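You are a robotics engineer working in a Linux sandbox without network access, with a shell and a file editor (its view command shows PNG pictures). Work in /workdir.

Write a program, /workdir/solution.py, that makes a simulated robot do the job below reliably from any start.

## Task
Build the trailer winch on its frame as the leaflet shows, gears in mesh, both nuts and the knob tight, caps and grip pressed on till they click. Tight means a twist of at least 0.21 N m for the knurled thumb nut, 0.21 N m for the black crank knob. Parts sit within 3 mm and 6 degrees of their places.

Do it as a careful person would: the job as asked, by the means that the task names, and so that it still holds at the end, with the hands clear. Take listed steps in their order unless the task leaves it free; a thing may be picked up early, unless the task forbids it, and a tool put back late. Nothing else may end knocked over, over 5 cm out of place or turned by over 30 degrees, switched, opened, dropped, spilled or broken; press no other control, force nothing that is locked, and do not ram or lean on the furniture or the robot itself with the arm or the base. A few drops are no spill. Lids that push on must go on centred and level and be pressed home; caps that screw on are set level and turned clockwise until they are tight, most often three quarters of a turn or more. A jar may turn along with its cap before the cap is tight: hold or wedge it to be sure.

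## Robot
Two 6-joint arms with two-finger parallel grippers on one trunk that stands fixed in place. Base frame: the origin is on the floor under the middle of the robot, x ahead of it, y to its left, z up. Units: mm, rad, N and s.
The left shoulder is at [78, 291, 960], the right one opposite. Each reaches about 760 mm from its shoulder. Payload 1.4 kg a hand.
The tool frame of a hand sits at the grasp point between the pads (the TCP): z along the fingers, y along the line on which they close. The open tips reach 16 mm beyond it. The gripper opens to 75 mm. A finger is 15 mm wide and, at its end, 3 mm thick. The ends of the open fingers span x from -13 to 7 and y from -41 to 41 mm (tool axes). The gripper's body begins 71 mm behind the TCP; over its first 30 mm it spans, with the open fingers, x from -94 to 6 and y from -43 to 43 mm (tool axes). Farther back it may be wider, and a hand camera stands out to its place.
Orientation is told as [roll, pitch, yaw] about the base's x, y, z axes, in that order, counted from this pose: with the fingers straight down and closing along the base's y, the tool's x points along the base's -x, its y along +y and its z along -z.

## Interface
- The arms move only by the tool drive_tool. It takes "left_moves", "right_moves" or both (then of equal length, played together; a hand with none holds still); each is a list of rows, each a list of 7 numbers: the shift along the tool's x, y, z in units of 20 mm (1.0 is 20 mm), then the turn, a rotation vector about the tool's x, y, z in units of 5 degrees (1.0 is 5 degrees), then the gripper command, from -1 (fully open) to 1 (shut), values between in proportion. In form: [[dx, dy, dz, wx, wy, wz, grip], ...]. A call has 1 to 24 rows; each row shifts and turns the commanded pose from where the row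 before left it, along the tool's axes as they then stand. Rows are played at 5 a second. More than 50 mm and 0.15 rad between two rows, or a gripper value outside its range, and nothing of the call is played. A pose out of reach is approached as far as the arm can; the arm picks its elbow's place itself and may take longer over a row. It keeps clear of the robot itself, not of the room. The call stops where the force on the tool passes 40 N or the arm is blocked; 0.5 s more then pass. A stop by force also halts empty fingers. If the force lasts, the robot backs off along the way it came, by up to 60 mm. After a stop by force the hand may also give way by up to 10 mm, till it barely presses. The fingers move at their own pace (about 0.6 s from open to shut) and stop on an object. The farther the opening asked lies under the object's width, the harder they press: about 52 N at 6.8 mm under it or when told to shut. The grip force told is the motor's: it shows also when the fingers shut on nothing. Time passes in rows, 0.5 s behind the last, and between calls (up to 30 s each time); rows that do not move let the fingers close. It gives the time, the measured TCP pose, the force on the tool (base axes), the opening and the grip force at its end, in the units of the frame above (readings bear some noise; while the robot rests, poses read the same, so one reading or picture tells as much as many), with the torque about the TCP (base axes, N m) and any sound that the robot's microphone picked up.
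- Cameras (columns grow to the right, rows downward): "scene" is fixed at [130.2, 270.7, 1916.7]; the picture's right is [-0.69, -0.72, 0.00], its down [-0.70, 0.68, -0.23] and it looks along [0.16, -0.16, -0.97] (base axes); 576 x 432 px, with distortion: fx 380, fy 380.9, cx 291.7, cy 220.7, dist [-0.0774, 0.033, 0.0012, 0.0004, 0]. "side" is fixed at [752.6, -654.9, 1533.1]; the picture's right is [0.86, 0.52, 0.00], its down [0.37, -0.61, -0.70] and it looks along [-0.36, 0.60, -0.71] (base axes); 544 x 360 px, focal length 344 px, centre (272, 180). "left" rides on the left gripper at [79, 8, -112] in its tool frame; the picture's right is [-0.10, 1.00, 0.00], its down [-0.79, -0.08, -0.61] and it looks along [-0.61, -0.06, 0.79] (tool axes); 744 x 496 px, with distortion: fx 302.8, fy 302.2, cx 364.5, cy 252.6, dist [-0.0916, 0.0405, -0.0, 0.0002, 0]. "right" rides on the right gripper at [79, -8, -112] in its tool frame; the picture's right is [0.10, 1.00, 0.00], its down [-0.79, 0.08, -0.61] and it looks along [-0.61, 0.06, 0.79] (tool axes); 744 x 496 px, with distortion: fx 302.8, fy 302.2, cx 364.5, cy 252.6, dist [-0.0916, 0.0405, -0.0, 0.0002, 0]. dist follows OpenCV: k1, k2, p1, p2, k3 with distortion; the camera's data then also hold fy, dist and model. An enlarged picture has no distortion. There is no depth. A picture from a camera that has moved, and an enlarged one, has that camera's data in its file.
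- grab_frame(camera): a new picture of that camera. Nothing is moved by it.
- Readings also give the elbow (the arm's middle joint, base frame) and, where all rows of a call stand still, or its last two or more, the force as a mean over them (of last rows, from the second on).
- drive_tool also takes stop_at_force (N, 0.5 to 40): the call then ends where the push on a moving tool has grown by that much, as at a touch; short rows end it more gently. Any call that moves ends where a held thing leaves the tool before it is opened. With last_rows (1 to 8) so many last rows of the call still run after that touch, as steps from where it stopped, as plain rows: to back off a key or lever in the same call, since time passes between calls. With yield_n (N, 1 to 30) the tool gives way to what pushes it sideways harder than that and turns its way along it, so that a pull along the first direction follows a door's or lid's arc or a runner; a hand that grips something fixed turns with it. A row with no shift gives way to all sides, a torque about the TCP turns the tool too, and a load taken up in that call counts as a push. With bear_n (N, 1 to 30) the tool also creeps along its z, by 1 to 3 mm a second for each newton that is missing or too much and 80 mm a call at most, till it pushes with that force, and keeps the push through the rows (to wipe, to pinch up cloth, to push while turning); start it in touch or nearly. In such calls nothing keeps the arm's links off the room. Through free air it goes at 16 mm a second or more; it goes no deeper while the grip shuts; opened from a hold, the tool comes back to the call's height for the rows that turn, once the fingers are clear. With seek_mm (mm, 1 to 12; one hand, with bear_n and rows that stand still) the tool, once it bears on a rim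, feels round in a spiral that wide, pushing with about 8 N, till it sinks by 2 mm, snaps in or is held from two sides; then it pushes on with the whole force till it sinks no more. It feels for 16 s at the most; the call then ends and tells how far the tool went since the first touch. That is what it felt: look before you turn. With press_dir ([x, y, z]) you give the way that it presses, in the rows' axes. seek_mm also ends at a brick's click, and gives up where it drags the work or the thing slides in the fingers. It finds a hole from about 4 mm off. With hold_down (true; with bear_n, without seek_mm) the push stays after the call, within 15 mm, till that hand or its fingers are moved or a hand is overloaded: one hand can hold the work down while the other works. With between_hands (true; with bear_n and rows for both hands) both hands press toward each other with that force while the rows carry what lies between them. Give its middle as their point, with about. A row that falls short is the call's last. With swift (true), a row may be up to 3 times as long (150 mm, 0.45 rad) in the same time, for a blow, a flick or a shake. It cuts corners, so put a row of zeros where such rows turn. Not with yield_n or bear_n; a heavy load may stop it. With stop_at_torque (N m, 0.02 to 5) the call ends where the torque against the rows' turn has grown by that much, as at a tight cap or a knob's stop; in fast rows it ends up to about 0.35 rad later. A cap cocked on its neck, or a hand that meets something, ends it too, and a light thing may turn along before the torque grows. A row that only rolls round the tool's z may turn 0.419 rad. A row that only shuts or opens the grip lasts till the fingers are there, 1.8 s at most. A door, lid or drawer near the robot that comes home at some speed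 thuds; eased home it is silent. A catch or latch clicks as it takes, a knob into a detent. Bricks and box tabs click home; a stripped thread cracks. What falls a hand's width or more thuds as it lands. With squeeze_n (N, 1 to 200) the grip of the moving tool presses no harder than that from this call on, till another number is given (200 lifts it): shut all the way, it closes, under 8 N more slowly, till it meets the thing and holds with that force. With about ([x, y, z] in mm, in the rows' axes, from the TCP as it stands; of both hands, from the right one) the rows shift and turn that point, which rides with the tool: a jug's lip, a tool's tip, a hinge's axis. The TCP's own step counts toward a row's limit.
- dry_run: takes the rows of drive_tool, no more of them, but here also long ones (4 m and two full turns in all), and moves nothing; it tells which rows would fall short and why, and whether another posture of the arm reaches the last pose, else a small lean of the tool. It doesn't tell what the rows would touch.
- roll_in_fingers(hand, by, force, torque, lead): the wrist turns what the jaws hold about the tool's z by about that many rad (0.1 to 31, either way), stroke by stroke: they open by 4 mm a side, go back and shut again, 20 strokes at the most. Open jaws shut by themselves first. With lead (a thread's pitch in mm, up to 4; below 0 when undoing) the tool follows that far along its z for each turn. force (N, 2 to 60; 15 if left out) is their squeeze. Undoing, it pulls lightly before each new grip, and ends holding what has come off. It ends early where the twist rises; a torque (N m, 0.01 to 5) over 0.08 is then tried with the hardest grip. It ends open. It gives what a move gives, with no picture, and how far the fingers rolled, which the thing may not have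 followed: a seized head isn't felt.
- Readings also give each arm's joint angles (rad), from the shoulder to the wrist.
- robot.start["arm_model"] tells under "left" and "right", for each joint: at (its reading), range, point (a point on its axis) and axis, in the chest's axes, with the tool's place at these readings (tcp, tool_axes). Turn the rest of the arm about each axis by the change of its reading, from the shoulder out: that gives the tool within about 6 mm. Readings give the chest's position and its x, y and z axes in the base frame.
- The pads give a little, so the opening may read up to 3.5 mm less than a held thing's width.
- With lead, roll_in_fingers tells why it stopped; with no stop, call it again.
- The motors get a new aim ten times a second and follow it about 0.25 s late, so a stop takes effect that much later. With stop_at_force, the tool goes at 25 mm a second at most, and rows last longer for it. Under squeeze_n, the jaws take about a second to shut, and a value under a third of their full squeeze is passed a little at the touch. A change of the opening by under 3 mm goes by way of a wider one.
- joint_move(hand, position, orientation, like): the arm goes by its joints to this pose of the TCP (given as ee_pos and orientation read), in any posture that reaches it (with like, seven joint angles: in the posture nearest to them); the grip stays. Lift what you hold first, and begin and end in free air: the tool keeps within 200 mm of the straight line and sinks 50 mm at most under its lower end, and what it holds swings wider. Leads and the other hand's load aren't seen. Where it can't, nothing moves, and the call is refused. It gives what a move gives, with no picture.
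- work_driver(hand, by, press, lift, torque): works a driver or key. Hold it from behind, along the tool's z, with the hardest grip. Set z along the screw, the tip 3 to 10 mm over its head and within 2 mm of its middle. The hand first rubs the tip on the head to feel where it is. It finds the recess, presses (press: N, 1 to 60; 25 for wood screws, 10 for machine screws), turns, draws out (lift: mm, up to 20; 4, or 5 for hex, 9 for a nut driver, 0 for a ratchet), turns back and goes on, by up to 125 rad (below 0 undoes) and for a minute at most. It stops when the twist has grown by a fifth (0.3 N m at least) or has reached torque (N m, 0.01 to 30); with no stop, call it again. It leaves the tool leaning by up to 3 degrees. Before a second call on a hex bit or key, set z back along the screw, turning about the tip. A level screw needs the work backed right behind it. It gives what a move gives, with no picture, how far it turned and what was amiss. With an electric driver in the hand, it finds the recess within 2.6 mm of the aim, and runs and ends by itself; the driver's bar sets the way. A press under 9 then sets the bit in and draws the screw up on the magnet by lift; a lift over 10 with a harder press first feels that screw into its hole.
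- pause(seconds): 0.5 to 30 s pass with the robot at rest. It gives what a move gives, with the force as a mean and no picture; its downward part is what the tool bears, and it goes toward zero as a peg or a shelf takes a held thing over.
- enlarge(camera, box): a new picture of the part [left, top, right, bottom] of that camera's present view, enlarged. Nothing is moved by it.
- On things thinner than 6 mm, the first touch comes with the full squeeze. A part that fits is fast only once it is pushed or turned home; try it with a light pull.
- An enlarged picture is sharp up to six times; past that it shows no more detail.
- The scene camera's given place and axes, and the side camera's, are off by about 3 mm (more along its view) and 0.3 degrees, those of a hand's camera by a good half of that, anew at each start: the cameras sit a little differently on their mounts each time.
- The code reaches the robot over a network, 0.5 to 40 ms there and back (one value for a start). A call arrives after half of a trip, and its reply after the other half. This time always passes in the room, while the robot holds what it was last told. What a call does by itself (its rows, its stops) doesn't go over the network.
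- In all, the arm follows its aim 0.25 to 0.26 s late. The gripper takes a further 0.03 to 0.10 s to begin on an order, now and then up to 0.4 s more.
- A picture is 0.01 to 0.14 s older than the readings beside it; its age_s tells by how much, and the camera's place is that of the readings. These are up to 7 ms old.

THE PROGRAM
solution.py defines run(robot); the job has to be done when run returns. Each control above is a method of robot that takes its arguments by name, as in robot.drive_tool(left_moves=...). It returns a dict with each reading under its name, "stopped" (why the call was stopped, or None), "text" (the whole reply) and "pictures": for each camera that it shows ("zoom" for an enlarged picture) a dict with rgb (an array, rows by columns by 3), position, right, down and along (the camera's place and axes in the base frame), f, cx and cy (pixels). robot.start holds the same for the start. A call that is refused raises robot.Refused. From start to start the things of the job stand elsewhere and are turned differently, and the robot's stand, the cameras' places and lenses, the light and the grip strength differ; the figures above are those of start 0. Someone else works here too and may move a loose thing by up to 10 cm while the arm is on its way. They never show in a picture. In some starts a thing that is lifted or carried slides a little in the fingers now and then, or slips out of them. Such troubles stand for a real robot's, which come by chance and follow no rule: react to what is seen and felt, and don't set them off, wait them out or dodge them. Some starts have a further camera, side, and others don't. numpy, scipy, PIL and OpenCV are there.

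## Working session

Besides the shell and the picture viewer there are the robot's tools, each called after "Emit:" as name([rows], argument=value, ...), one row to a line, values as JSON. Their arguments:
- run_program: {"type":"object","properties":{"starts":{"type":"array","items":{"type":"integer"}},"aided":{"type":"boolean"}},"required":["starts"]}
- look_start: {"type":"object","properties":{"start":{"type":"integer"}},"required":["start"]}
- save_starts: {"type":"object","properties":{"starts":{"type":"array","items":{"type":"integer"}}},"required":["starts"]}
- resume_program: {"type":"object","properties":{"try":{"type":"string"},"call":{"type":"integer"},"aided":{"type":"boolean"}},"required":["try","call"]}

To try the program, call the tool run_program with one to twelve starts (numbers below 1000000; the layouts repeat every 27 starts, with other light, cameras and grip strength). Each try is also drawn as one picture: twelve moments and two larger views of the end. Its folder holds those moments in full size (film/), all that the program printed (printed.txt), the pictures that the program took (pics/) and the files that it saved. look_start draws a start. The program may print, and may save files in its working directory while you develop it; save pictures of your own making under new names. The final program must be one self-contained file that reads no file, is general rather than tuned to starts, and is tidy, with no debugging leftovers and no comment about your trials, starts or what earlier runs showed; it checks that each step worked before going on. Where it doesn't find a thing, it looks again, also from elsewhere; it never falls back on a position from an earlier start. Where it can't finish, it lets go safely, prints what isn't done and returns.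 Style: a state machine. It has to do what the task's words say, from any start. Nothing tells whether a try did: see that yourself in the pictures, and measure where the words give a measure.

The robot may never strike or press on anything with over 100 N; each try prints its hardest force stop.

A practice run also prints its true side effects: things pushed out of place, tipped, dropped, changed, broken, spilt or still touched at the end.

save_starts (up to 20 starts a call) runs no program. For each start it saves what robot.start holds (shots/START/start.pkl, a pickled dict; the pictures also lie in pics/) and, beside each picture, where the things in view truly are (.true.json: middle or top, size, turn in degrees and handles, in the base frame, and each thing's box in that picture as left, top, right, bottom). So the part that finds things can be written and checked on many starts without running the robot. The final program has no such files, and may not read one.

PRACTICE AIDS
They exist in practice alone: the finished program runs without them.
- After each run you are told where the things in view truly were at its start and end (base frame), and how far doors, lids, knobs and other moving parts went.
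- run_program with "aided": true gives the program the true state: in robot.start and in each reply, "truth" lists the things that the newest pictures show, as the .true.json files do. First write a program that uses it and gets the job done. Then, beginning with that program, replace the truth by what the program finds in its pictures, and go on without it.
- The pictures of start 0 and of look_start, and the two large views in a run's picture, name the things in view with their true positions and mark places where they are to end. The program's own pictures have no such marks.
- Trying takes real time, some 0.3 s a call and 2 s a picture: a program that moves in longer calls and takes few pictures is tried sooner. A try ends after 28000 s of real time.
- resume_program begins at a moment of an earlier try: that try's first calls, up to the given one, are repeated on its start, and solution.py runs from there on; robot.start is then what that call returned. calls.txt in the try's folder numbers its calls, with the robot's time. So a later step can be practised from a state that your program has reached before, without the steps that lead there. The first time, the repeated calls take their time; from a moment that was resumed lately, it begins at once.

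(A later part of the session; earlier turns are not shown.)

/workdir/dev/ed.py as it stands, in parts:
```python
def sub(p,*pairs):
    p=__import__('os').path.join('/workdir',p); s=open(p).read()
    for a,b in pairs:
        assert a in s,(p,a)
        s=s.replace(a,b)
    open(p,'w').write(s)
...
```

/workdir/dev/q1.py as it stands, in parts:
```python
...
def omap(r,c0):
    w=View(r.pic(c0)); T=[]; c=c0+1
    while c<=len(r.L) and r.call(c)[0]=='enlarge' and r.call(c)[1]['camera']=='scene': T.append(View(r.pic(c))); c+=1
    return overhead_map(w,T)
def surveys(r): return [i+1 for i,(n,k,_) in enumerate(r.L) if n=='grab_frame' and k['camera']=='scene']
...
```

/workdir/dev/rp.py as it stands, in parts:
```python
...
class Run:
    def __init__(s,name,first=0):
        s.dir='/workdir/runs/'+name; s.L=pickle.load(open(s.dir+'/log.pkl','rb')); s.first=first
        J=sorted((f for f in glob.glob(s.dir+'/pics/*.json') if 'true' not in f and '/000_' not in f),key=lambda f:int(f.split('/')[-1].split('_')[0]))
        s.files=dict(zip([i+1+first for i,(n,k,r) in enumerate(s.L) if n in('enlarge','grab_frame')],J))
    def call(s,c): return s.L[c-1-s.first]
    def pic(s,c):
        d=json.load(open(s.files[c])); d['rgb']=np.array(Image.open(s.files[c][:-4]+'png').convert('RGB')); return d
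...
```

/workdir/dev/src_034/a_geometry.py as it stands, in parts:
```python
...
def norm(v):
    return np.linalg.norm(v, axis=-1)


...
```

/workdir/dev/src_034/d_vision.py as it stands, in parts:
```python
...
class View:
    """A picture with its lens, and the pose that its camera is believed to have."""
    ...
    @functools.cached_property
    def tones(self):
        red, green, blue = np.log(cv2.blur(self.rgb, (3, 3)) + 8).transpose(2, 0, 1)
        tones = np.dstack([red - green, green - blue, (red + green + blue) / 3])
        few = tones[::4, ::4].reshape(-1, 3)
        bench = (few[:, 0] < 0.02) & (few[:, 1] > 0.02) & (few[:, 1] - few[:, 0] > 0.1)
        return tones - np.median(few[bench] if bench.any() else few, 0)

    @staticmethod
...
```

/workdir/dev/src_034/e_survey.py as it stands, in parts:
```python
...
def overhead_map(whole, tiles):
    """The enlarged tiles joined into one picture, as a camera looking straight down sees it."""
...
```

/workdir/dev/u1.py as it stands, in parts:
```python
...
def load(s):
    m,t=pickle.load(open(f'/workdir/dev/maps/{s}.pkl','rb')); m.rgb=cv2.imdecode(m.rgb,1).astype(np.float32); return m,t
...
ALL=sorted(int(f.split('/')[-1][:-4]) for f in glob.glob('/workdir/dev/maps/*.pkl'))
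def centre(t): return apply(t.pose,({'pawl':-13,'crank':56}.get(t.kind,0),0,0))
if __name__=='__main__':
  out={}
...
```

```bash
cd /workdir; cat src/m_fastening.py src/n_main.py
```

```text
from l_skills import *

# --------------------------------------------------------------- fastening

PITCH = 1.25
TIGHT = 0.5    # N m as read, which includes the joints' friction
STROKE_STEP = 8 * DEG
STROKE_TIPS = (0, 0, 5)


def plan_press(scene, thing):
    """The arm and the tool pose that press on the thing's top with the least give in the wrist."""
    top = apply(thing.pose, UP * thing.shape.height)
    things, options = neighbours(scene, top, thing), []
    for arm, heading, tilt in itertools.product(scene.arms, range(0, 360, 10), range(0, 36, 4)):
        tool = tool_at(top, heading * DEG, tilt * DEG)
        tool = shifted(tool, (top - apply(tool, (min(1 + tilt, 6), 0, 16))) * (1, 1, 0))
        cost = strain(arm, tool, raised(tool, 15))
        if cost < np.inf:
            levers = jacobian(arm.frames(arm.solve(tool)), top)[2, 3:]
            options.append((cost + crowding(room_for(raised(tool, -5), 0, things)) + norm(levers) / 20, arm, tool))
    return cheapest(options)


def press(scene, thing):
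    """Presses on the thing with shut fingers; tells whether it clicked."""
    arm, tool = plan_press(scene, thing)
    on_top = inv(thing.pose) @ tool
    reach_over(scene, arm, tool, 22)
    scene.look_at(arm, thing)
    top = apply(thing.pose, UP * thing.shape.height)
    tool = shifted(tool, top - apply(tool @ inv(on_top), UP * thing.shape.height))
    arm.opening, arm.squeeze, tip = 0, SQUEEZE, apply(inv(tool), top)
    arm.slide(raised(tool, 7), 4)
    arm.settle(tool, tip, above=6, within=1.0)
    arm.sink(arm.at[2] - tool[2, 3] + 1, 5)
    clicked = push_till_click(arm, raised(tool, -2), tip, (8, 14, 20, 26, 32))
    arm.slide(raised(arm.pose, 25))
    arm.grip(45)
    return clicked


def plan_stroke(scene, arm, step, thing, keep_off=None):
    """The longest clockwise run of tool poses, on the seated part, through which the arm can turn it."""
    hold, seat = HOLDS[thing.kind][0], seat_of(scene, step)
    things, best, merit = neighbours(scene, seat[:3, 3], thing), [], -np.inf
    ahead = bearing(seat[:3, 3] - arm.foot[:3, 3]) - yaw_of(seat)

    def fits(tool):
        ends = seat @ tool, raised(seat @ tool, step.depth)
        return (strain(arm, *ends) < 1.5 and room_for(ends[0], hold.width + 12, things) > 3.5
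                and (keep_off is None or gap_between(swept(arm, map(arm.solve, ends)), keep_off) > ARMS_APART))

    for tilt in range(-5, 41, 5):
        tools = [tool_at(STROKE_TIPS, ahead - k * STROKE_STEP, tilt * DEG) for k in range(-11, 12)]
        for good, run in itertools.groupby(tools, fits):
            run = list(run)
            if good and len(run) - abs(tilt) / 4 > merit:
                best, merit = run, len(run) - abs(tilt) / 4
    return merit, best


def plan_brace(scene, arm, keep_off):
    """A grasp of the crank's pin that leaves the other hand as much room as it can."""
    crank, hold = scene.one("crank"), Hold((*CRANK_PIN, 20), 10)
    things = neighbours(scene, apply(crank.pose, hold.tips), crank)

    def cost(grasp):
        tool = crank.pose @ grasp.tool
        cost = strain(arm, tool, raised(tool, 50))
        if cost == np.inf:
            return cost
        gap = gap_between(swept(arm, [arm.solve(tool)]), keep_off)
        return cost + crowding(room_for(tool, grasp.opening, things)) + 0.3 * grasp.tilt - min(gap, 30) / 8

    grasps = [Grasp(arm, hold, tool_at(hold.tips, heading, tilt))
              for heading in np.arange(90, 271, 15) * DEG for tilt in np.arange(30, 81, 10) * DEG]
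    best = min(grasps, key=cost)
    return best if cost(best) < np.inf else None


class Screwing:
    """Runs a nut or the knob down its thread; for the knob, the other hand holds the crank."""

    def __init__(self, scene, step, thing):
        self.scene, self.step, self.thing = scene, step, thing
        self.width = HOLDS[thing.kind][0].width
        _, self.tools, self.arm, self.brace = max(map(self.plan, scene.arms), key=lambda plan: plan[0])
        if len(self.tools) < 4:
            raise Stopped("no room to turn")
        note("  strokes", self.arm.hand, len(self.tools) * 8 - 8, "tilt", 180 - lean_of(self.tools[0]) / DEG,
             self.brace and self.brace.tilt / DEG)

    def plan(self, arm):
        scene = self.scene
        merit, tools = plan_stroke(scene, arm, self.step, self.thing)
        if self.step.guide != "shaft" or not tools:
            return merit, tools, arm, None
        brace = plan_brace(scene, arm.partner, swept(arm, map(arm.solve, seat_of(scene, self.step) @ tools)))
        if not brace:
            return -np.inf, [], arm, None
        bracing = swept(arm.partner, [arm.partner.solve(scene.one("crank").pose @ brace.tool)])
        return *plan_stroke(scene, arm, self.step, self.thing, bracing), arm, brace

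    @property
    def height(self):
        return apply(inv(seat_of(self.scene, self.step)), self.thing.at)[2]

    def place(self, index, above=0.0):
        centre = seat_of(self.scene, self.step)[:3, 3] + UP * (max(self.height, 0) + above)
        return pose(centre, self.axes) @ self.tools[index]

    def path(self, above=0.0):
        return [self.arm.reach(self.place(index, above)) for index in range(len(self.tools))]

    def get_ready(self):
        scene, arm = self.scene, self.arm
        self.axes = seat_of(scene, self.step)[:3, :3]
        if self.brace:
            self.hold_crank()
        arm.opening = self.width + 14
        arm.anchor()
        route = plan_route(scene, arm, self.path(30)[0])
        if not self.brace:
            make_way(scene, arm.partner, swept(arm, route + self.path()))
        arm.follow(route)
        self.look()
        arm.slide(self.place(0, 4))
        arm.settle(self.place(0), within=2)

    def hold_crank(self):
        """Grips the crank's pin, and brings the crank in line with the frame."""
        frame, shaft, crank = map(self.scene.one, ("frame", "shaft", "crank"))
        close_on(self.scene, crank, self.brace, PLAY["crank"])
        on_hexagon = yaw_of(crank.local) - wrap(yaw_of(crank.local), 60 * DEG)
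        crank.local = upright(0, 0, self.step.seat - 10, on_hexagon)
        askew = yaw_of(inv(frame.pose) @ crank.pose)
        shaft.local = shaft.local @ pose(axes=rz(-np.clip(askew, -8 * DEG, 8 * DEG)))
        self.steady()

    def steady(self):
        """Has the other hand hold the crank level and in its place."""
        if self.brace:
            holder, tool = self.brace.arm, self.scene.one("crank").pose @ self.brace.tool
            holder.play(holder.line(tool, 5))

    def look(self):
        scene, thing = self.scene, self.thing
        scene.tracker.loosen(thing, spread(0.5, 0.5, 0.7, 0.01, 0.01, 0.01))
        if not scene.look_at(self.arm, thing, spread(1.5, 1.5, 2, 0.03, 0.03, 0.05), thing.kind in PERIODS):
            raise Lost(f"the {thing.kind} is not on its thread")
        note("  height %.2f" % self.height)

    def pinch(self, squeeze):
        self.arm.aim = self.arm.q
        self.arm.grip(0, squeeze)
        if abs(self.arm.width + 1 - self.width) > 4.5:
            raise Lost(f"the fingers missed the {self.thing.kind}")

    def open(self):
        self.arm.aim = self.arm.q
        self.arm.grip(self.width + 14)

    def twist(self):
        """The torque with which the part resists, in N m."""
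        arm = self.arm
        return arm.torque[2] + np.cross(arm.at - self.thing.at, arm.force)[2] / 1000

    def stroke(self):
        """Turns the part through one stroke; tells whether it came up against its seat."""
        arm, path = self.arm, self.path()
        start = arm.at - self.place(0)[:3, 3]  # DEV
        self.pinch(22)
        try:
            arm.follow(path[1:], stop_at_torque=0.15)
            seated = self.twist() > 0.25
        except Stopped:
            seated = True
        note("  stroke", seated, "twist %.2f" % self.twist(), arm.force, arm.width, start, arm.at - self.place(-1)[:3, 3])
        self.open()
        if not seated:
            self.thing.correct(np.r_[-UP * PITCH * (len(path) - 1) * STROKE_STEP / (2 * np.pi), 0, 0, 0])
        return seated

    def go_back(self, index, looking):
        arm, path = self.arm, self.path(0.5)
        arm.anchor()
        now = np.argmin(norm(np.array(path) - arm.q))
        arm.follow([path[k] for k in np.linspace(now, index, abs(now - index) + 1).astype(int)])
        if looking:
            self.look()
        arm.settle(self.place(index), within=2.8)

    def tighten(self):
        """Twists the part with a firm grip, a little at a time; tells whether it is tight."""
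        arm, index = self.arm, max(len(self.tools) // 2 - 4, 0)
        self.steady()
        self.go_back(index, looking=True)
        seated = self.height < 5
        self.pinch(45)
        start, centre, lag, gone, firm = arm.pose, self.thing.at.copy(), 5 * DEG, 0.0, 0
        room = min(len(self.tools) - 1 - index, 9) * STROKE_STEP
        while gone + lag < room and lag < 12 * DEG and firm < 2:
            arm.play([arm.reach(turned(start, centre, rz(-gone - lag)))] * 2)
            gained = -rotvec(arm.pose @ inv(start))[2] - gone
            firm += self.twist() >= TIGHT
            gone, lag = gone + gained, lag + DEG * (gained < 1.5 * DEG and self.twist() < TIGHT)
            note("  twist %.2f gone %.1f lag %.1f" % (self.twist(), gone / DEG, lag / DEG), arm.torque, arm.force, arm.width,
                 arm.partner.force, arm.partner.at)
        self.open()
        return firm == 2 and seated

    def run_down(self):
        """Tells whether the part is tight on its seat."""
        stroke, trials = (len(self.tools) - 1) * STROKE_STEP, 0
        for count in range(1, int(11 * 2 * np.pi / stroke)):
            if self.stroke():
                trials += 1
                if self.tighten():
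                    return True
                if trials > 8:
                    break
            self.go_back(0, looking=count % 3 == 0)
        return False

    def leave(self):
        self.arm.slide(raised(self.arm.pose, 40))
        if self.brace:
            holder, crank = self.brace.arm, self.scene.one("crank")
            make_way(self.scene, self.arm, swept(holder, [holder.q, holder.reach(raised(holder.pose, 50))]))
            holder.shiver(holder.reach(crank.pose @ self.brace.tool), 6)
            holder.aim = holder.q
            holder.grip(self.brace.opening + 10)
            holder.slide(raised(holder.pose, 50))
            self.scene.tracker.loosen(crank, PLAY["crank"] / 4)
            watch(self.scene, holder, crank, PLAY["crank"])
from m_fastening import *


# ----------------------------------------------------------- state machine

# Where a hand looks about: swing, heading, tilt, height, and how far short of the frame.
LOOKOUTS = ((0, 0, 20, 980, 90), (0.3, 0.7, 15, 930, 60), (0.6, -0.7, 25, 930, 60))
SEARCHES = ((0.3, 0, 0, 1000, 250), (0, 0, 15, 950, 0), (0.8, 0, 10, 960, 40))
PATIENCE = 9    # mishaps in one step, and moves on a part's way


class Builder:
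    """Each state is a method that does its work, checks it and gives the next state."""

    def __init__(self, robot):
        self.scene = Scene(robot)
        self.todo, self.done = list(STEPS), []
        self.thing = self.move = self.dragging = self.origin = self.fitting = None
        self.mishaps, self.tried, self.calibrated = [], [], False

    def run(self, state):
        while state:
            checkpoint((self, state.__name__), state.__name__ + " " + (self.todo[0].kind if self.todo else ""))  # DEV
            try:
                state = state()
            except Exception as mishap:
                mishap_note(mishap)  # DEV
                self.mishaps.append(mishap)
                state = self.recover if len(self.mishaps) <= PATIENCE else self.give_up

    @property
    def step(self):
        return self.todo[0]

    @property
    def arm(self):
        return self.move.grasp.arm

    def park(self, *arms):
        for arm in sorted(arms or self.scene.arms, key=lambda arm: -arm.at[2]):
            if norm(arm.q - parked(arm)) > 0.1:
                travel(self.scene, arm, parked(arm))

    def look_out(self, arm, swing, heading, tilt, height, short):
        toward = (self.scene.one("frame").at - arm.foot[:3, 3])[:2]
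        way = bearing(toward) + swing * arm.side
        spot = polar(np.clip(norm(toward) - short, 300, 480), way, arm.foot[:2, 3])
        axes = tool_axes(way + heading * arm.side, tilt * DEG)
        travel(self.scene, arm, arm.reach(pose((*spot, height), axes), EASY_ELBOW + 0.3))

    def spare_parts(self):
        return [thing for thing in self.scene.all(self.step.kind) if thing not in self.done]

    def survey(self):
        self.park()
        self.scene.survey(self.step.kind)
        note("missing", [kind for kind in MARKS if self.scene.lacking(kind)])
        return self.choose if self.calibrated else self.calibrate

    def calibrate(self):
        """Learns how each arm and its camera truly stand."""
        for arm in self.scene.arms[::-1]:
            arm.opening = 40
            for lookout in LOOKOUTS:
                self.look_out(arm, *lookout)
                if lookout is LOOKOUTS[0]:
                    self.scene.look_at_fingers(arm)
                self.scene.look_around(arm, together=True)
        self.calibrated = True
        return self.choose

    def choose(self):
        if not self.spare_parts():
            return self.search
        seat = seat_of(self.scene, self.step)[:3, 3]
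        self.thing = min(self.spare_parts(), key=lambda thing: norm(thing.at - seat))
        return self.examine if self.mishaps or self.thing.doubtful else self.fetch

    def search(self):
        """Looks with the hands' cameras for a part that the one overhead does not show."""
        scene, kind = self.scene, self.step.kind
        for arm, lookout in itertools.product(scene.arms, SEARCHES):
            self.park(arm.partner)
            arm.opening = FULL_OPENING
            self.look_out(arm, *lookout)
            scene.seek(overhead_map(scene.picture(arm), []), "block" if kind == "shaft" else kind)
            scene.add_holders()
            if self.spare_parts():
                self.thing = self.spare_parts()[0]
                return self.examine
        raise Lost(f"the {kind} is nowhere to be seen")

    def examine(self):
        """Has a close look at a part whose turn, height or lean is in doubt."""
        scene, thing = self.scene, self.thing
        arm = min(scene.arms, key=lambda arm: norm(arm.foot[:3, 3] - thing.at))
        points = apply(thing.pose, part_skin(thing.kind))
        screens = [other for other in scene.things if other is not thing]
        arm.opening = FULL_OPENING
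        arm.follow(vantage(scene, arm, points[::len(points) // 25 + 1], screens, partner_balls(arm)) or [arm.q])
        if thing.kind in FALLS and not thing.carrier:
            scene.find_rest(arm, thing)
        extra = standing_doubt(thing, 4, 7, 0.06) if self.mishaps else standing_doubt(thing, 1)
        watch(scene, arm, thing, extra, any_turn=bool(thing.carrier))
        return self.fetch

    def fetch(self):
        if len(self.tried) > PATIENCE:
            raise Stopped(f"the {self.thing.kind} cannot be brought to its place")
        self.origin, self.fitting = self.thing.pose, None
        fallen_disc = self.thing.fallen and self.thing.kind in UNDERSIDES
        if fallen_disc and self.thing.upended:
            return self.turn_over
        self.move = plan_step(self.scene, self.step, self.thing, self.tried)
        if fallen_disc and self.move.cost == np.inf:
            return self.turn_over
        tool = self.thing.pose @ self.move.grasp.tool
        self.tried.append(tool)
        if self.move.cost == np.inf or self.arm.solve(tool, EASY_ELBOW + (0.15 if self.mishaps else -0.05)) is None:
            self.dragging = plan_drag(self.scene, self.thing)
            if self.dragging:
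                return self.draw_near
        if self.move.cost == np.inf:
            raise Stopped(f"the {self.thing.kind} is out of reach")
        take(self.scene, self.thing, self.move.grasp)
        return self.fit if self.move.final else self.pass_on

    def turn_over(self):
        pinch, self.move = plan_flip(self.scene, self.thing, seat_of(self.scene, self.step), self.tried)
        self.tried.append(pinch)
        take_by_rim(self.scene, self.thing, self.move.grasp, pinch)
        return self.pass_on

    def draw_near(self):
        drag(self.scene, self.thing, *self.dragging)
        return self.fetch

    def pass_on(self):
        set_down(self.scene, self.arm, self.move.target)
        tipped = abs(lean_of(self.move.target) - lean_of(self.origin)) > 0.5
        return self.survey if tipped else self.fetch

    def put_back(self):
        set_down(self.scene, self.arm, self.origin)
        return self.fetch

    def fit(self):
        fitting = Fitting(self.scene, self.arm, self.step, self.move.target @ self.move.grasp.tool)
        fitting.approach()
        self.fitting = fitting
        for _ in range(3):
            fitting.line_up()
            if fitting.enter() and fitting.go_home():
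                fitting.release()
                return self.inspect
            self.arm.slide(fitting.tool(self.step.depth + 12))
        raise Stopped(f"the {self.thing.kind} does not go on")

    def inspect(self):
        if not self.fitting.check():
            self.scene.tracker.hand_over(self.thing, None)
            self.fitting = None
            raise Lost(f"the {self.thing.kind} is not in its place")
        if self.step.fix == "screw":
            return self.screw
        if self.step.fix == "press" and not self.fitting.clicked:
            return self.press
        return self.tick_off if self.fitting.height < 2.5 else self.reseat

    def reseat(self):
        """Takes hold of a part that has stuck on its pin, and works it down."""
        scene, thing = self.scene, self.thing
        self.move = plan_step(scene, self.step, thing, self.tried, in_place=True)
        self.tried.append(thing.pose @ self.move.grasp.tool)
        if self.move.cost == np.inf or len(self.tried) > PATIENCE:
            raise Stopped(f"the {thing.kind} does not go home")
        close_on(scene, thing, self.move.grasp, standing_doubt(thing, 1, 2, 0.03))
        attach(scene, self.arm, thing, self.move.grasp.tool)
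        self.fitting = Fitting(scene, self.arm, self.step, self.arm.pose)
        self.fitting.ease()
        if not self.fitting.go_home():
            self.arm.slide(self.fitting.tool(self.step.depth + 12))
            return self.fit
        self.fitting.release()
        return self.inspect

    def press(self):
        if not press(self.scene, self.thing):
            raise Stopped(f"the {self.thing.kind} does not click")
        return self.inspect

    def screw(self):
        screwing = Screwing(self.scene, self.step, self.thing)
        screwing.get_ready()
        tight = screwing.run_down()
        screwing.leave()
        if not tight:
            raise Stopped(f"the {self.thing.kind} does not get tight")
        return self.tick_off

    def tick_off(self):
        self.done.append(self.thing)
        self.todo.pop(0)
        self.fitting, self.mishaps, self.tried = None, [], []
        return self.choose if self.todo else self.finish

    def recover(self):
        """Frees the hands, and goes on from where the part now is."""
        for arm in self.scene.arms:
            back_off(self.scene, arm)
        if not self.todo:
            return self.finish
        if self.move and self.arm.held:
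            self.park(self.arm.partner)
            if len(self.mishaps) % 2 == 0 and self.origin[2, 3] < BENCH_Z + 2:
                return self.put_back
            return self.fit if self.move.final else self.pass_on
        return self.inspect if self.fitting else self.survey

    def give_up(self):
        print(f"Stopped: {self.mishaps[-1]}. Not done:", ", ".join(step.kind for step in self.todo) or "parking")
        for arm in self.scene.arms:
                back_off(self.scene, arm)
                if arm.held:
                    set_down(self.scene, arm, self.origin)
                self.park(arm)

    def finish(self):
        self.park()
        print("The winch is built.")


def run(robot):
    builder = Builder(robot)
    builder.run(builder.survey)
```

```bash
cd /workdir/dev; cat rp.py | head -50; cat > v9.py <<'E'
from u1 import *
def old(few):
    b=(few[:,0]<0.02)&(few[:,1]>0.02)&(few[:,1]-few[:,0]>0.1); return np.median(few[b] if b.any() else few,0),b.mean()
def raw(v):
    r,g,b=np.log(cv2.blur(v.rgb,(3,3))+8).transpose(2,0,1); return np.dstack([r-g,g-b,(r+g+b)/3])[::4,::4].reshape(-1,3)
def peaks(few):
    few=few[few[:,2]>3.2]
    H,xe,ye=np.histogram2d(few[:,0],few[:,1],50,[(-.3,.2),(-.15,.35)]); H=cv2.GaussianBlur(H,(0,0),1.2)
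    P=np.argwhere((H==cv2.dilate(H,None))&(H>.08*H.max())); return [(round(xe[i]+.005,2),round(ye[j]+.005,2),round(H[i,j]/H.max(),2)) for i,j in P]
if __name__=='__main__':
  for s in ALL[::2]:
    m,_=load(s); f=raw(m); o,sh=old(f); print(s,o.round(2),'%.2f'%sh,' '.join('(%.2f %.2f: %.2f)'%p for p in peaks(f)).replace('0.','.'))
  for n in (242,222,235):
    r=Run(f'034_start{n}'); c=[i+1 for i,(n,k,_) in enumerate(r.L) if n=='grab_frame' and k['camera']!='scene']
    for i in c[::len(c)//7]:
        f=raw(View(r.pic(i))); o,sh=old(f); print(n,i,r.L[i-1][1]['camera'][0],o.round(2),'%.2f'%sh,' '.join('(%.2f %.2f: %.2f)'%p for p in peaks(f)).replace('0.','.'))
E
python3 v9.py
```

```text
"""Replay helpers: pictures of a run by call number."""
import sys; sys.path[:0]=['/workdir/src','/workdir/dev']
import pickle,glob,json,hook,a_geometry
a_geometry.note=lambda *a:None; a_geometry.show=lambda *a:None
from n_main import *
from PIL import Image
class Run:
    def __init__(s,name,first=0):
        s.dir='/workdir/runs/'+name; s.L=pickle.load(open(s.dir+'/log.pkl','rb')); s.first=first
        J=sorted((f for f in glob.glob(s.dir+'/pics/*.json') if 'true' not in f and '/000_' not in f),key=lambda f:int(f.split('/')[-1].split('_')[0]))
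        s.files=dict(zip([i+1+first for i,(n,k,r) in enumerate(s.L) if n in('enlarge','grab_frame')],J))
    def call(s,c): return s.L[c-1-s.first]
    def pic(s,c):
        d=json.load(open(s.files[c])); d['rgb']=np.array(Image.open(s.files[c][:-4]+'png').convert('RGB')); return d
    def state(s,c): return hook.load(s.dir+'/ck/%04d.pkl'%c)[0]
    def view(s,scene,c):
        arm=scene.arms[s.call(c)[1]['camera']=='right']; v=View(s.pic(c)); arm.observe(v.camera@inv(arm.mount)); v.eye,v.mount=arm.eye,arm.mount
        for k in range(c,s.first,-1):
            if 'left_ee_pos' in s.call(k)[2]: arm.width=s.call(k)[2][arm.hand+'_grip_width']; arm.partner.read(s.call(k)[2]); break
        v.screens=[t for t in scene.screens() if t.kind!='palm' or norm(t.at-arm.at)>1]; return arm,scene.aimed(v)
0 [-0.08  0.12  4.8 ] 0.58 (-.07 .13: 1.00) (-.01 .02: .15) (.02 -.01: .15) (.03 .06: .32) (.08 .00: .32)
2 [-0.04  0.14  4.99] 0.55 (-.04 .14: 1.00) (.00 .00: .18) (.05 .08: .21) (.12 .02: .35)
4 [-0.04  0.12  4.81] 0.54 (-.04 .12: 1.00) (.03 .02: .15) (.08 .09: .28) (.12 .00: .29)
9 [-0.08  0.09  4.79] 0.55 (-.08 .10: 1.00) (-.01 -.00: .18) (.00 -.07: .13) (.02 .05: .32) (.06 -.02: .23) (.08 -.09: .15)
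11 [-0.09  0.1   4.82] 0.56 (-.08 .11: 1.00) (.00 .00: .19) (.00 .06: .24) (.06 -.00: .21)
13 [-0.09  0.09  5.21] 0.55 (-.09 .10: 1.00) (.00 .00: .47) (.06 -.02: .19)
15 [-0.09  0.12  4.82] 0.55 (-.08 .13: 1.00) (-.01 -.00: .15) (.03 .06: .25) (.08 .02: .21) (.09 -.04: .20)
18 [-0.04  0.14  4.87] 0.51 (-.04 .14: 1.00) (.00 .00: .15) (.06 .10: .19) (.12 .03: .29)
25 [-0.08  0.09  4.68] 0.52 (-.08 .10: 1.00) (.02 .03: .30) (.08 -.03: .31)
101 [-0.08  0.1   4.93] 0.54 (-.08 .10: 1.00) (.00 .00: .17) (.04 .03: .37) (.09 -.01: .22)
103 [-0.09  0.08  4.86] 0.49 (-.09 .09: 1.00) (.00 .00: .23) (.02 .05: .18) (.06 -.02: .15)
105 [-0.07  0.15  4.93] 0.54 (-.06 .14: 1.00) (.00 .00: .16) (.04 .10: .23) (.09 .03: .34)
107 [-0.06  0.11  4.68] 0.54 (-.06 .11: 1.00) (.00 .02: .14) (.05 .08: .23) (.10 -.00: .22) (.10 .03: .18)
109 [-0.07  0.09  4.74] 0.49 (-.07 .09: 1.00) (.00 .00: .14) (.04 .05: .27) (.09 -.03: .13)
111 [-0.09  0.1   4.87] 0.57 (-.09 .11: 1.00) (.00 .00: .15) (.03 .06: .26) (.04 -.02: .14) (.06 .03: .14)
242 86 r [-0.11  0.04  4.67] 0.21 (-.10 .03: .81) (-.03 -.08: .13) (.02 .03: .53) (.04 -.03: 1.00) (.05 -.14: .36) (.06 -.08: .20)
242 92 r [-0.11  0.04  4.76] 0.34 (-.10 .03: 1.00) (-.03 -.07: .08) (.03 -.02: .79) (.05 -.12: .23) (.06 -.08: .16)
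242 99 l [-0.12  0.03  4.67] 0.19 (-.12 .03: 1.00) (-.04 -.08: .47) (.00 .02: .69) (.03 -.14: .20) (.04 -.06: .72)
242 664 l [-0.12  0.03  4.77] 0.23 (-.12 .03: 1.00) (-.06 -.07: .13) (-.03 -.09: .12) (.03 -.14: .16) (.03 -.04: .27) (.06 -.08: .15) (.15 .22: .10)
242 678 l [-0.12  0.03  4.74] 0.24 (-.12 .03: 1.00) (-.06 -.07: .22) (.03 -.14: .16) (.04 -.06: .17) (.06 -.08: .16) (.15 .22: .11)
242 692 l [-0.12  0.03  4.74] 0.19 (-.12 .03: 1.00) (-.06 -.08: .35) (.00 .02: .43) (.03 -.14: .29) (.03 -.04: .58) (.06 -.09: .19)
242 1120 l [-0.11  0.03  4.85] 0.35 (-.12 .03: 1.00) (.04 -.04: .38)
242 1135 l [-0.11  0.03  4.78] 0.20 (-.10 .03: 1.00) (-.06 -.08: .13) (-.01 -.03: .11) (.00 .03: .56) (.04 -.14: .34) (.04 -.04: .58) (.06 -.09: .18)
222 21 r [-0.05  0.15  5.03] 0.21 (-.06 .16: .66) (.00 .11: .56) (.02 .03: .38) (.05 .12: .27) (.06 .03: 1.00) (.08 -.08: .25) (.09 -.12: .31) (.12 .02: .13)
222 24 r [-0.05  0.15  4.89] 0.36 (-.06 .16: 1.00) (.02 .03: .32) (.06 .11: .67) (.06 .05: .71) (.09 -.10: .19)
222 27 r [-0.06  0.15  4.83] 0.36 (-.06 .16: 1.00) (.02 .03: .21) (.06 .11: .19) (.06 .03: .62) (.06 .06: .98) (.09 -.10: .26)
222 32 l [-0.06  0.15  4.84] 0.27 (-.06 .16: .82) (.02 .03: .33) (.06 .11: .67) (.06 .05: 1.00) (.10 -.14: .11) (.12 .02: .10) (.15 .24: .13)
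222 35 l [-0.05  0.15  4.79] 0.31 (-.06 .14: 1.00) (.02 .03: .63) (.06 .11: .86) (.08 .02: .83) (.10 -.12: .18)
222 38 l [-0.05  0.14  4.7 ] 0.39 (-.06 .14: .78) (.03 .03: .17) (.06 .11: .16) (.06 .05: 1.00) (.09 -.08: .08) (.10 -.14: .13)
222 333 r [-0.06  0.15  4.86] 0.70 (-.06 .16: 1.00) (.08 -.08: .13)
222 505 l [-0.05  0.14  4.74] 0.48 (-.06 .14: 1.00) (.02 .03: .19) (.06 .11: .15) (.11 .08: .26)
222 508 l [-0.05  0.14  4.78] 0.50 (-.06 .14: 1.00) (.02 .03: .22) (.06 .12: .08) (.11 .06: .21)
222 516 l [-0.05  0.15  4.79] 0.48 (-.06 .14: 1.00) (.02 .03: .21) (.06 .11: .10) (.11 .06: .24)
222 523 l [-0.06  0.15  4.82] 0.23 (-.06 .16: .97) (.02 .03: .39) (.05 .00: .28) (.06 .11: 1.00) (.06 .05: .42) (.09 -.08: .11) (.10 -.14: .17) (.10 .08: .30)
222 530 l [-0.06  0.15  4.79] 0.27 (-.06 .16: 1.00) (.02 .03: .35) (.05 -.00: .22) (.06 .11: .70) (.06 .05: .26) (.08 -.06: .09) (.09 -.08: .09) (.10 -.14: .13) (.10 .08: .18)
235 23 r [0.   0.17 4.7 ] 0.24 (.00 .16: 1.00) (.08 .03: .65) (.09 -.10: .28) (.09 .02: .67) (.09 .12: .67) (.12 -.02: .18) (.12 -.08: .18) (.14 -.14: .11) (.16 .02: .09) (.16 .08: .40)
235 26 r [-0.    0.16  4.72] 0.27 (.00 .16: .86) (.06 .03: 1.00) (.09 -.10: .22) (.09 .12: .45)
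235 29 r [-0.    0.16  4.72] 0.33 (-.01 .16: .79) (.08 .05: 1.00) (.10 -.12: .17) (.10 .12: .09) (.12 -.03: .13)
235 33 l [-0.04  0.14  4.63] 0.34 (-.03 .14: .85) (.03 .00: 1.00) (.06 .10: .28) (.08 -.02: .09)
235 36 l [-0.03  0.13  4.65] 0.29 (-.03 .14: 1.00) (.04 .02: .49) (.05 -.02: .89) (.05 .09: .73) (.06 -.14: .18)
235 39 l [-0.04  0.13  4.64] 0.39 (-.04 .14: .53) (.03 .00: 1.00) (.06 .10: .08)
235 309 r [0.   0.16 4.74] 0.19 (.00 .16: 1.00) (.02 .06: .12) (.02 .13: .50) (.09 .02: .97) (.09 .12: .79) (.12 -.10: .13) (.12 -.03: .41) (.16 .03: .23) (.16 .08: .50)
235 523 l [-0.03  0.13  4.63] 0.50 (-.03 .13: 1.00) (.04 -.01: .26) (.04 .05: .18) (.06 -.12: .13) (.09 -.06: .15)
235 526 l [-0.03  0.13  4.58] 0.52 (-.03 .13: 1.00) (.04 -.01: .17) (.04 .05: .21) (.06 -.12: .12) (.09 -.06: .15)
235 533 l [-0.03  0.13  4.63] 0.53 (-.03 .13: 1.00) (.04 .05: .21) (.05 -.01: .18) (.06 -.10: .12) (.09 -.06: .14)
235 540 l [-0.04  0.14  4.66] 0.25 (-.03 .14: 1.00) (.04 -.00: .34) (.04 .05: .48) (.06 .10: .81) (.06 -.12: .27) (.09 -.04: .22) (.12 .06: .82)
235 548 l [-0.04  0.14  4.67] 0.28 (-.03 .14: 1.00) (.04 -.00: .28) (.04 .05: .48) (.06 .10: .64) (.06 -.12: .23) (.09 -.06: .24) (.12 .06: .61)
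235 625 r [-0.    0.17  4.77] 0.15 (-.01 .18: .64) (.08 .02: 1.00) (.09 .12: .38) (.12 -.14: .17) (.12 -.03: .47)
```

```bash
cd /workdir/dev; cat ed.py; python3 - <<'E'
from ed import *
sub('/workdir/src/d_vision.py',('''        bench = (few[:, 0] < 0.02) & (few[:, 1] > 0.02) & (few[:, 1] - few[:, 0] > 0.1)
        return tones - np.median(few[bench] if bench.any() else few, 0)
''','''        counts, reds, greens = np.histogram2d(few[:, 0], few[:, 1], 50, [(-0.3, 0.2), (-0.15, 0.35)])
        counts = cv2.GaussianBlur(counts, (0, 0), 1.2)
        common = np.argwhere((counts == cv2.dilate(counts, None)) & (counts >= 0.12 * counts.max()))
        greenest = max(((reds[i], greens[j]) for i, j in common), key=lambda tone: tone[1] - 2 * tone[0])
        bench = norm(few[:, :2] - greenest - 0.005) < 0.06
        return tones - np.median(few[bench] if bench.any() else few, 0)
'''),('''    def tones(self):
''','''    def tones(self):
        """Each pixel's tone, less the bench's: that is the greenest of the common tones."""
'''))
E
cat > v10.py <<'E'
from v9 import *
def new(v):
    L=np.log(cv2.blur(v.rgb,(3,3))+8)[9,9]; return np.r_[L[:2]-L[1:],L.mean()]-v.tones[9,9]
D=[]
for s in ALL:
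    m,_=load(s); D.append(new(m)-old(raw(m))[0])
print('maps',np.min(D,0).round(3),np.max(D,0).round(3))
for d in sorted(glob.glob('/workdir/runs/034_*')):
    r=Run(d.split('/')[-1]); m=omap(r,surveys(r)[0]); row=[new(m).round(2),(new(m)-old(raw(m))[0]).round(3)]
    for h in('left','right'):
        c=[i+1 for i,(n,k,_) in enumerate(r.L) if n=='grab_frame' and k['camera']==h]
        N=[new(View(r.pic(i))) for i in c]; M=[new(overhead_map(View(r.pic(i)),[])) for i in c[::3]]
        row.append(np.ptp(N+M,axis=0).round(2))
    print(d[-3:],*row)
E
python3 v10.py
```

```text
def sub(p,*pairs):
    p=__import__('os').path.join('/workdir',p); s=open(p).read()
    for a,b in pairs:
        assert a in s,(p,a)
        s=s.replace(a,b)
    open(p,'w').write(s)
def cut(p,a,b,new):
    p=__import__('os').path.join('/workdir',p); s=open(p).read(); i=s.index(a); j=s.index(b,i) if b else len(s)
    open(p,'w').write(s[:i]+new+s[j:])
maps [-0.   -0.   -0.01] [0. 0. 0.]Traceback (most recent call last):
  File "/workdir/dev/v10.py", line 9, in <module>
    r=Run(d.split('/')[-1]); m=omap(r,surveys(r)[0]); row=[new(m).round(2),(new(m)-old(raw(m))[0]).round(3)]
                               ^^^^
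NameError: name 'omap' is not defined. Did you mean: 'map'?
```

```bash
cd /workdir; cat dev/u4.py; cd dev; python3 u4.py 034; cd ..; cat dev/w.sh; bash dev/w.sh 034_start239 955 1000 170 | head -70
```

```text
from rp import *
for d in sorted(glob.glob('/workdir/runs/%s_start*'%sys.argv[1])):
    L=pickle.load(open(d+'/log.pkl','rb')); H={}
    for i,(n,k,r) in enumerate(L):
        for g in r.get('truth') or []: H.setdefault(g['name'],[]).append((i+1,g['centre'][2],g['yaw']))
    f=H['upper side plate'][-1][2]
    def seq(name,z,p=360):
        o=[]
        for i,zz,y in H[name]:
            y=int((y-f+p/2)%p-p/2)
            if abs(zz-z)<2 and (not o or o[-1][1]!=y): o.append((i,y))
        return ' '.join('%d:%d'%x for x in o[-14:])
    print(d[-8:],'frame',f); print('  shaft',seq('pinion shaft',813,60)); print('  crank',seq('winch crank',882)); print('  pawl',seq('red pawl',780))
start217 frame -90.0
  shaft 1097:-6 1099:-7 1129:-8 1137:-9 1141:-8 1146:-7 1148:-8 1158:-9 1167:-10 1172:-9 1205:-8 1211:-7 1212:-9 1217:-8
  crank 951:0 1007:1 1026:0 1121:-1 1136:-2 1145:-1 1157:-2 1165:-3 1172:-2 1205:-1 1211:0 1212:-2 1217:-1
  pawl 333:3
start218 frame -90.0
  shaft 1125:-11 1126:-10 1139:-9 1140:-10 1160:-11 1161:-10 1175:-11 1184:-12 1193:-13 1205:-12 1207:-13 1221:-14 1236:-15 1241:-14
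  crank 1026:-10 1080:-3 1115:-4 1178:-5 1189:-6 1201:-7 1202:-6 1216:-7 1234:-8 1241:-7
  pawl 435:3
start219 frame -90.0
  shaft 1083:-2 1087:-3 1091:-2 1092:-9 1094:-7 1098:-6 1103:-7 1105:-8 1107:-9 1108:-11 1109:-12 1110:-11 1111:-10 1112:-9
  crank 1087:0 1092:-2 1094:0 1100:1 1103:0 1107:-1 1108:-2 1110:-1 1112:0
  pawl 332:6
start220 frame -90.0
  shaft 1074:-2 1076:-1 1080:-2 1094:-1 1104:-2 1105:-4 1106:-6 1107:-7 1108:-8 1109:-9 1110:-8 1156:-9 1161:-8 1162:-9
  crank 1087:1 1094:2 1108:1 1156:0
  pawl 332:2
start222 frame -90.0
  shaft 1097:-6 1099:-5 1102:-4 1103:-6 1105:-5 1121:-6 1134:-7 1163:-8 1167:-7 1203:-6 1205:-5 1206:-6 1226:-5 1227:-4
  crank 1031:0 1035:-1 1036:0 1103:-1 1109:0 1121:-1 1137:-2 1161:-1 1162:-2 1164:-3 1167:-2 1203:-1 1204:0 1227:1
  pawl 375:4
start225 frame -90.0
  shaft 1110:-5 1113:-4 1120:-6 1121:-5 1126:-6 1129:-5 1132:-6 1161:-7 1177:-8 1184:-7 1196:-8 1203:-9 1252:-10 1256:-9
  crank 983:-5 1111:-1 1126:-2 1129:-1 1162:-2 1185:-1 1195:-2 1198:-3 1252:-4
  pawl 300:-4 1096:-3
start227 frame -90.0
  shaft 1130:-7 1132:-6 1134:-5 1135:-7 1137:-6 1140:-5 1141:-6 1169:-7 1183:-8 1194:-7 1204:-8 1205:-9 1209:-8 1252:-9
  crank 1004:1 1115:-2 1150:-1 1162:-2 1163:-1 1164:-2 1180:-3 1194:-2 1204:-3 1205:-4 1209:-3 1252:-4
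  pawl 365:2
start228 frame -90.0
  shaft 1190:-5 1199:-4 1201:-5 1202:-7 1203:-9 1204:-11 1205:-12 1206:-13 1207:-15 1208:-16 1209:-17 1210:-15 1212:-12 1249:-14
  crank 998:-11 1182:-2 1190:-3 1192:-2 1204:-3 1205:-4 1206:-5 1208:-6 1210:-5 1211:-4 1212:-2 1213:-3 1249:-5
  pawl 352:2
start235 frame -90.0
  shaft 1196:-2 1198:-4 1200:-3 1204:-2 1213:-3 1223:-4 1224:-6 1225:-7 1226:-9 1227:-10 1228:-11 1230:-10 1264:-9 1287:-8
  crank 1204:1 1213:0 1226:-1 1264:0 1287:1
  pawl 377:4
start238 frame -90.0
  shaft 1147:-4 1152:-3 1163:-4 1173:-5 1183:-6 1195:-5 1199:-4 1207:-5 1209:-6 1212:-7 1213:-6 1250:-5 1252:-4 1269:-5
  crank 1122:-1 1129:0 1151:1 1171:0 1182:-1 1194:0 1196:1 1207:0 1210:-1 1215:0 1252:1 1273:0 1274:1 1275:0
  pawl 329:3 372:2
start239 frame -90.0
  shaft 1175:-6 1177:-5 1180:-6 1182:-5 1190:-4 1206:-6 1207:-9 1208:-10 1209:-12 1247:-11 1252:-9 1253:-11 1258:-10 1259:-11
  crank 1190:-2 1194:-1 1195:-2 1203:-1 1206:-2 1210:-3 1211:-2 1252:0 1253:-2
  pawl 377:4
start242 frame -90.0
  shaft 1296:0 1308:-3 1309:-5 1310:-7 1311:-8 1312:-9 1313:-11 1314:-12 1315:-11 1316:-10 1317:-8 1318:-9 1346:-8 1357:-7
  crank 1144:0 1286:2 1310:1 1311:0 1313:-2 1315:-1 1317:1 1350:2
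  pawl 493:1
#!/bin/bash
# w.sh DIR from to [width] [exclude-regex]
awk -v a=$2 -v b=$3 '{n=substr($1,2)+0; if(n>=a&&n<=b) print}' /workdir/runs/$1/notes.txt | grep -vE "${5:-settle|  sink}" | sed -E 's/ +/ /g; s/\[ /[/g' | cut -c1-${4:-150}
[957 1636] fit ['blue cap'] 161 sup 0.43 odd 2.4 [-0.59 -0.02 -1.44 1. 0.5 0.11] 
[960 1642] REPLY heard: snap
[961 1644] push 8.0 0 [-0.65 -0.72 2.35] [2.2 -0.8 9. ]
[962 1645] push 14.0 0 [-0.34 0.18 1.13] [-0.3 0.3 13.5]
[963 1646] push 19.244114461594396 0 [-1.44 -0.04 0.24] [-1.1 1.1 18.3]
[964 1647] push 19.244114461594396 0 [-1.44 -0.04 0.24] [-1.3 0.3 18.8]
[965 1648] push 19.244114461594396 0 [-1.44 -0.04 0.24] [-1.1 0.7 17.7]
[968 1652] MISHAP Stopped('the blue cap does not click') 
[968 1652] CHECKPOINT recover blue cap
[972 1658] CHECKPOINT inspect blue cap
[975 1660] fit ['blue cap'] 174 sup 0.51 odd 0.5 [0.32 0.54 -0.54 0.16 0.15 0.1 ] 
[975 1660] fit ['blue cap'] 174 sup 0.52 odd 0.8 [0.17 0.58 -0.51 1.1 4.18 -2.2 ] wide
[976 1660] fit ['blue cap'] 168 sup 0.53 odd 1.4 [0.98 0.42 -1.01 0.21 0.08 0. ] 
[976 1660] fit ['blue cap'] 168 sup 0.53 odd 1.2 [0.98 0.42 -1.06 0.24 0.17 -0.13] wide
[976 1660] CHECK blue cap[np.True_, np.True_] [0.2 0.05 0.33 0.06 0.06 7.33] [-1.9 -0.6 -0.7] 31.5
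[976 1660] CHECKPOINT tick_off blue cap
[976 1660] CHECKPOINT choose crank
[976 1660] CHECKPOINT fetch crank
[976 1660] plan crank take 0.7 put 0.7 direct inf
[976 1660] -> right tilt 45 cost 5.1 False heading 17 15 [625.55 -56.66 740. ] [352.25 28.06 740. ]
[976 1660] route right [25.]
[979 1694] fit ['crank'] 806 sup 0.47 odd 1.3 [-1.06 -0.19 -0.01 0.2 0.12 0.08] 
[979 1694] fit ['crank'] 806 sup 0.47 odd 0.9 [-1.07 -0.19 0. 0.2 0.13 0.08] wide
[979 1694] TRUTH crank err [-4.87 2.32 -0.02] yaw 0.4 [661.0, -107.0, 765.0] [740.0, 790.0] lean 0.0
[982 1697] fit ['crank'] 789 sup 0.50 odd 13.6 [1.38 0.04 0.61 0.08 -0.16 0.02] 
[982 1697] fit ['crank'] 789 sup 0.50 odd 1.3 [1.41 0.04 0.59 0.08 -0.23 0.03] wide
[982 1697] TRUTH crank err [-5.16 2.98 -0.02] yaw 0.3 [661.0, -107.0, 765.0] [740.0, 790.0] lean 0.0
[987 1706] take err [-0.33 0.14 -0.27]
[988 1708] width 9.3 of 10 [0.08 0.26 -0.41]
[991 1710] fit ['crank'] 697 sup 0.45 odd 1.9 [0.07 -0.49 -1.08 -0.01 0.22 -0.23] 
[991 1710] fit ['crank'] 697 sup 0.45 odd 0.2 [0.09 -0.49 -1.12 -0.01 0.16 -0.23] wide
[991 1710] TRUTH crank err [-4.95 4.47 3.08] yaw -0.3 [658.0, -108.0, 779.0] [753.0, 805.0] lean 0.8
[991 1710] CHECKPOINT pass_on crank
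[992 1712] route right [-7. -7. -7. -1. 21. 40.]
[992 1712] route left [21. 21. 21. 21. 21. 21. 21. 21. 19. 13.]
[992 1712] route left [21. 21. 21. 21. 21. 21. 21. 21. 19. 13.]
[992 1712] make way left 2 of 26
[997 1722] fit ['frame'] 419 sup 0.53 odd 2.9 [0.91 0.11 0.02 -0.12 0.16 0.08] 
[997 1722] fit ['grip'] 155 sup 0.39 odd 1.7 [0.55 0.8 0.46 0.22 0.03 -0.08] 
[997 1722] fit ['block'] 116 sup 0.57 odd 1.3 [-0.39 -0.27 0.96 -0.24 0.37 -0. ] 
[997 1722] fit ['stand'] 40 sup 0.41 odd 2.6 [-0.27 0.5 -1.05 -2.46 -1.16 0.34] 
[997 1722] fit ['knob'] 45 sup 0.33 odd 1.0 [0.74 0.44 1.35 0.23 -0.4 0.18] 
[997 1722] TRUTH knob err [-5.84 3.7 -0.07] yaw -0.4 [418.0, 61.0, 748.0] [740.0, 756.0] lean 0.0
[998 1722] fit ['crank'] 698 sup 0.53 odd 3.1 [-0.16 -0.05 0.47 -0.06 0.4 -0. ] 
[998 1722] fit ['crank'] 698 sup 0.53 odd 0.4 [-0.47 -0.07 0.49 -0.11 0.89 -0.01] wide
[998 1722] TRUTH crank err [-6.18 3.43 0.42] yaw 0.2 [385.0, -22.0, 789.0] [764.0, 815.0] lean 0.1
```

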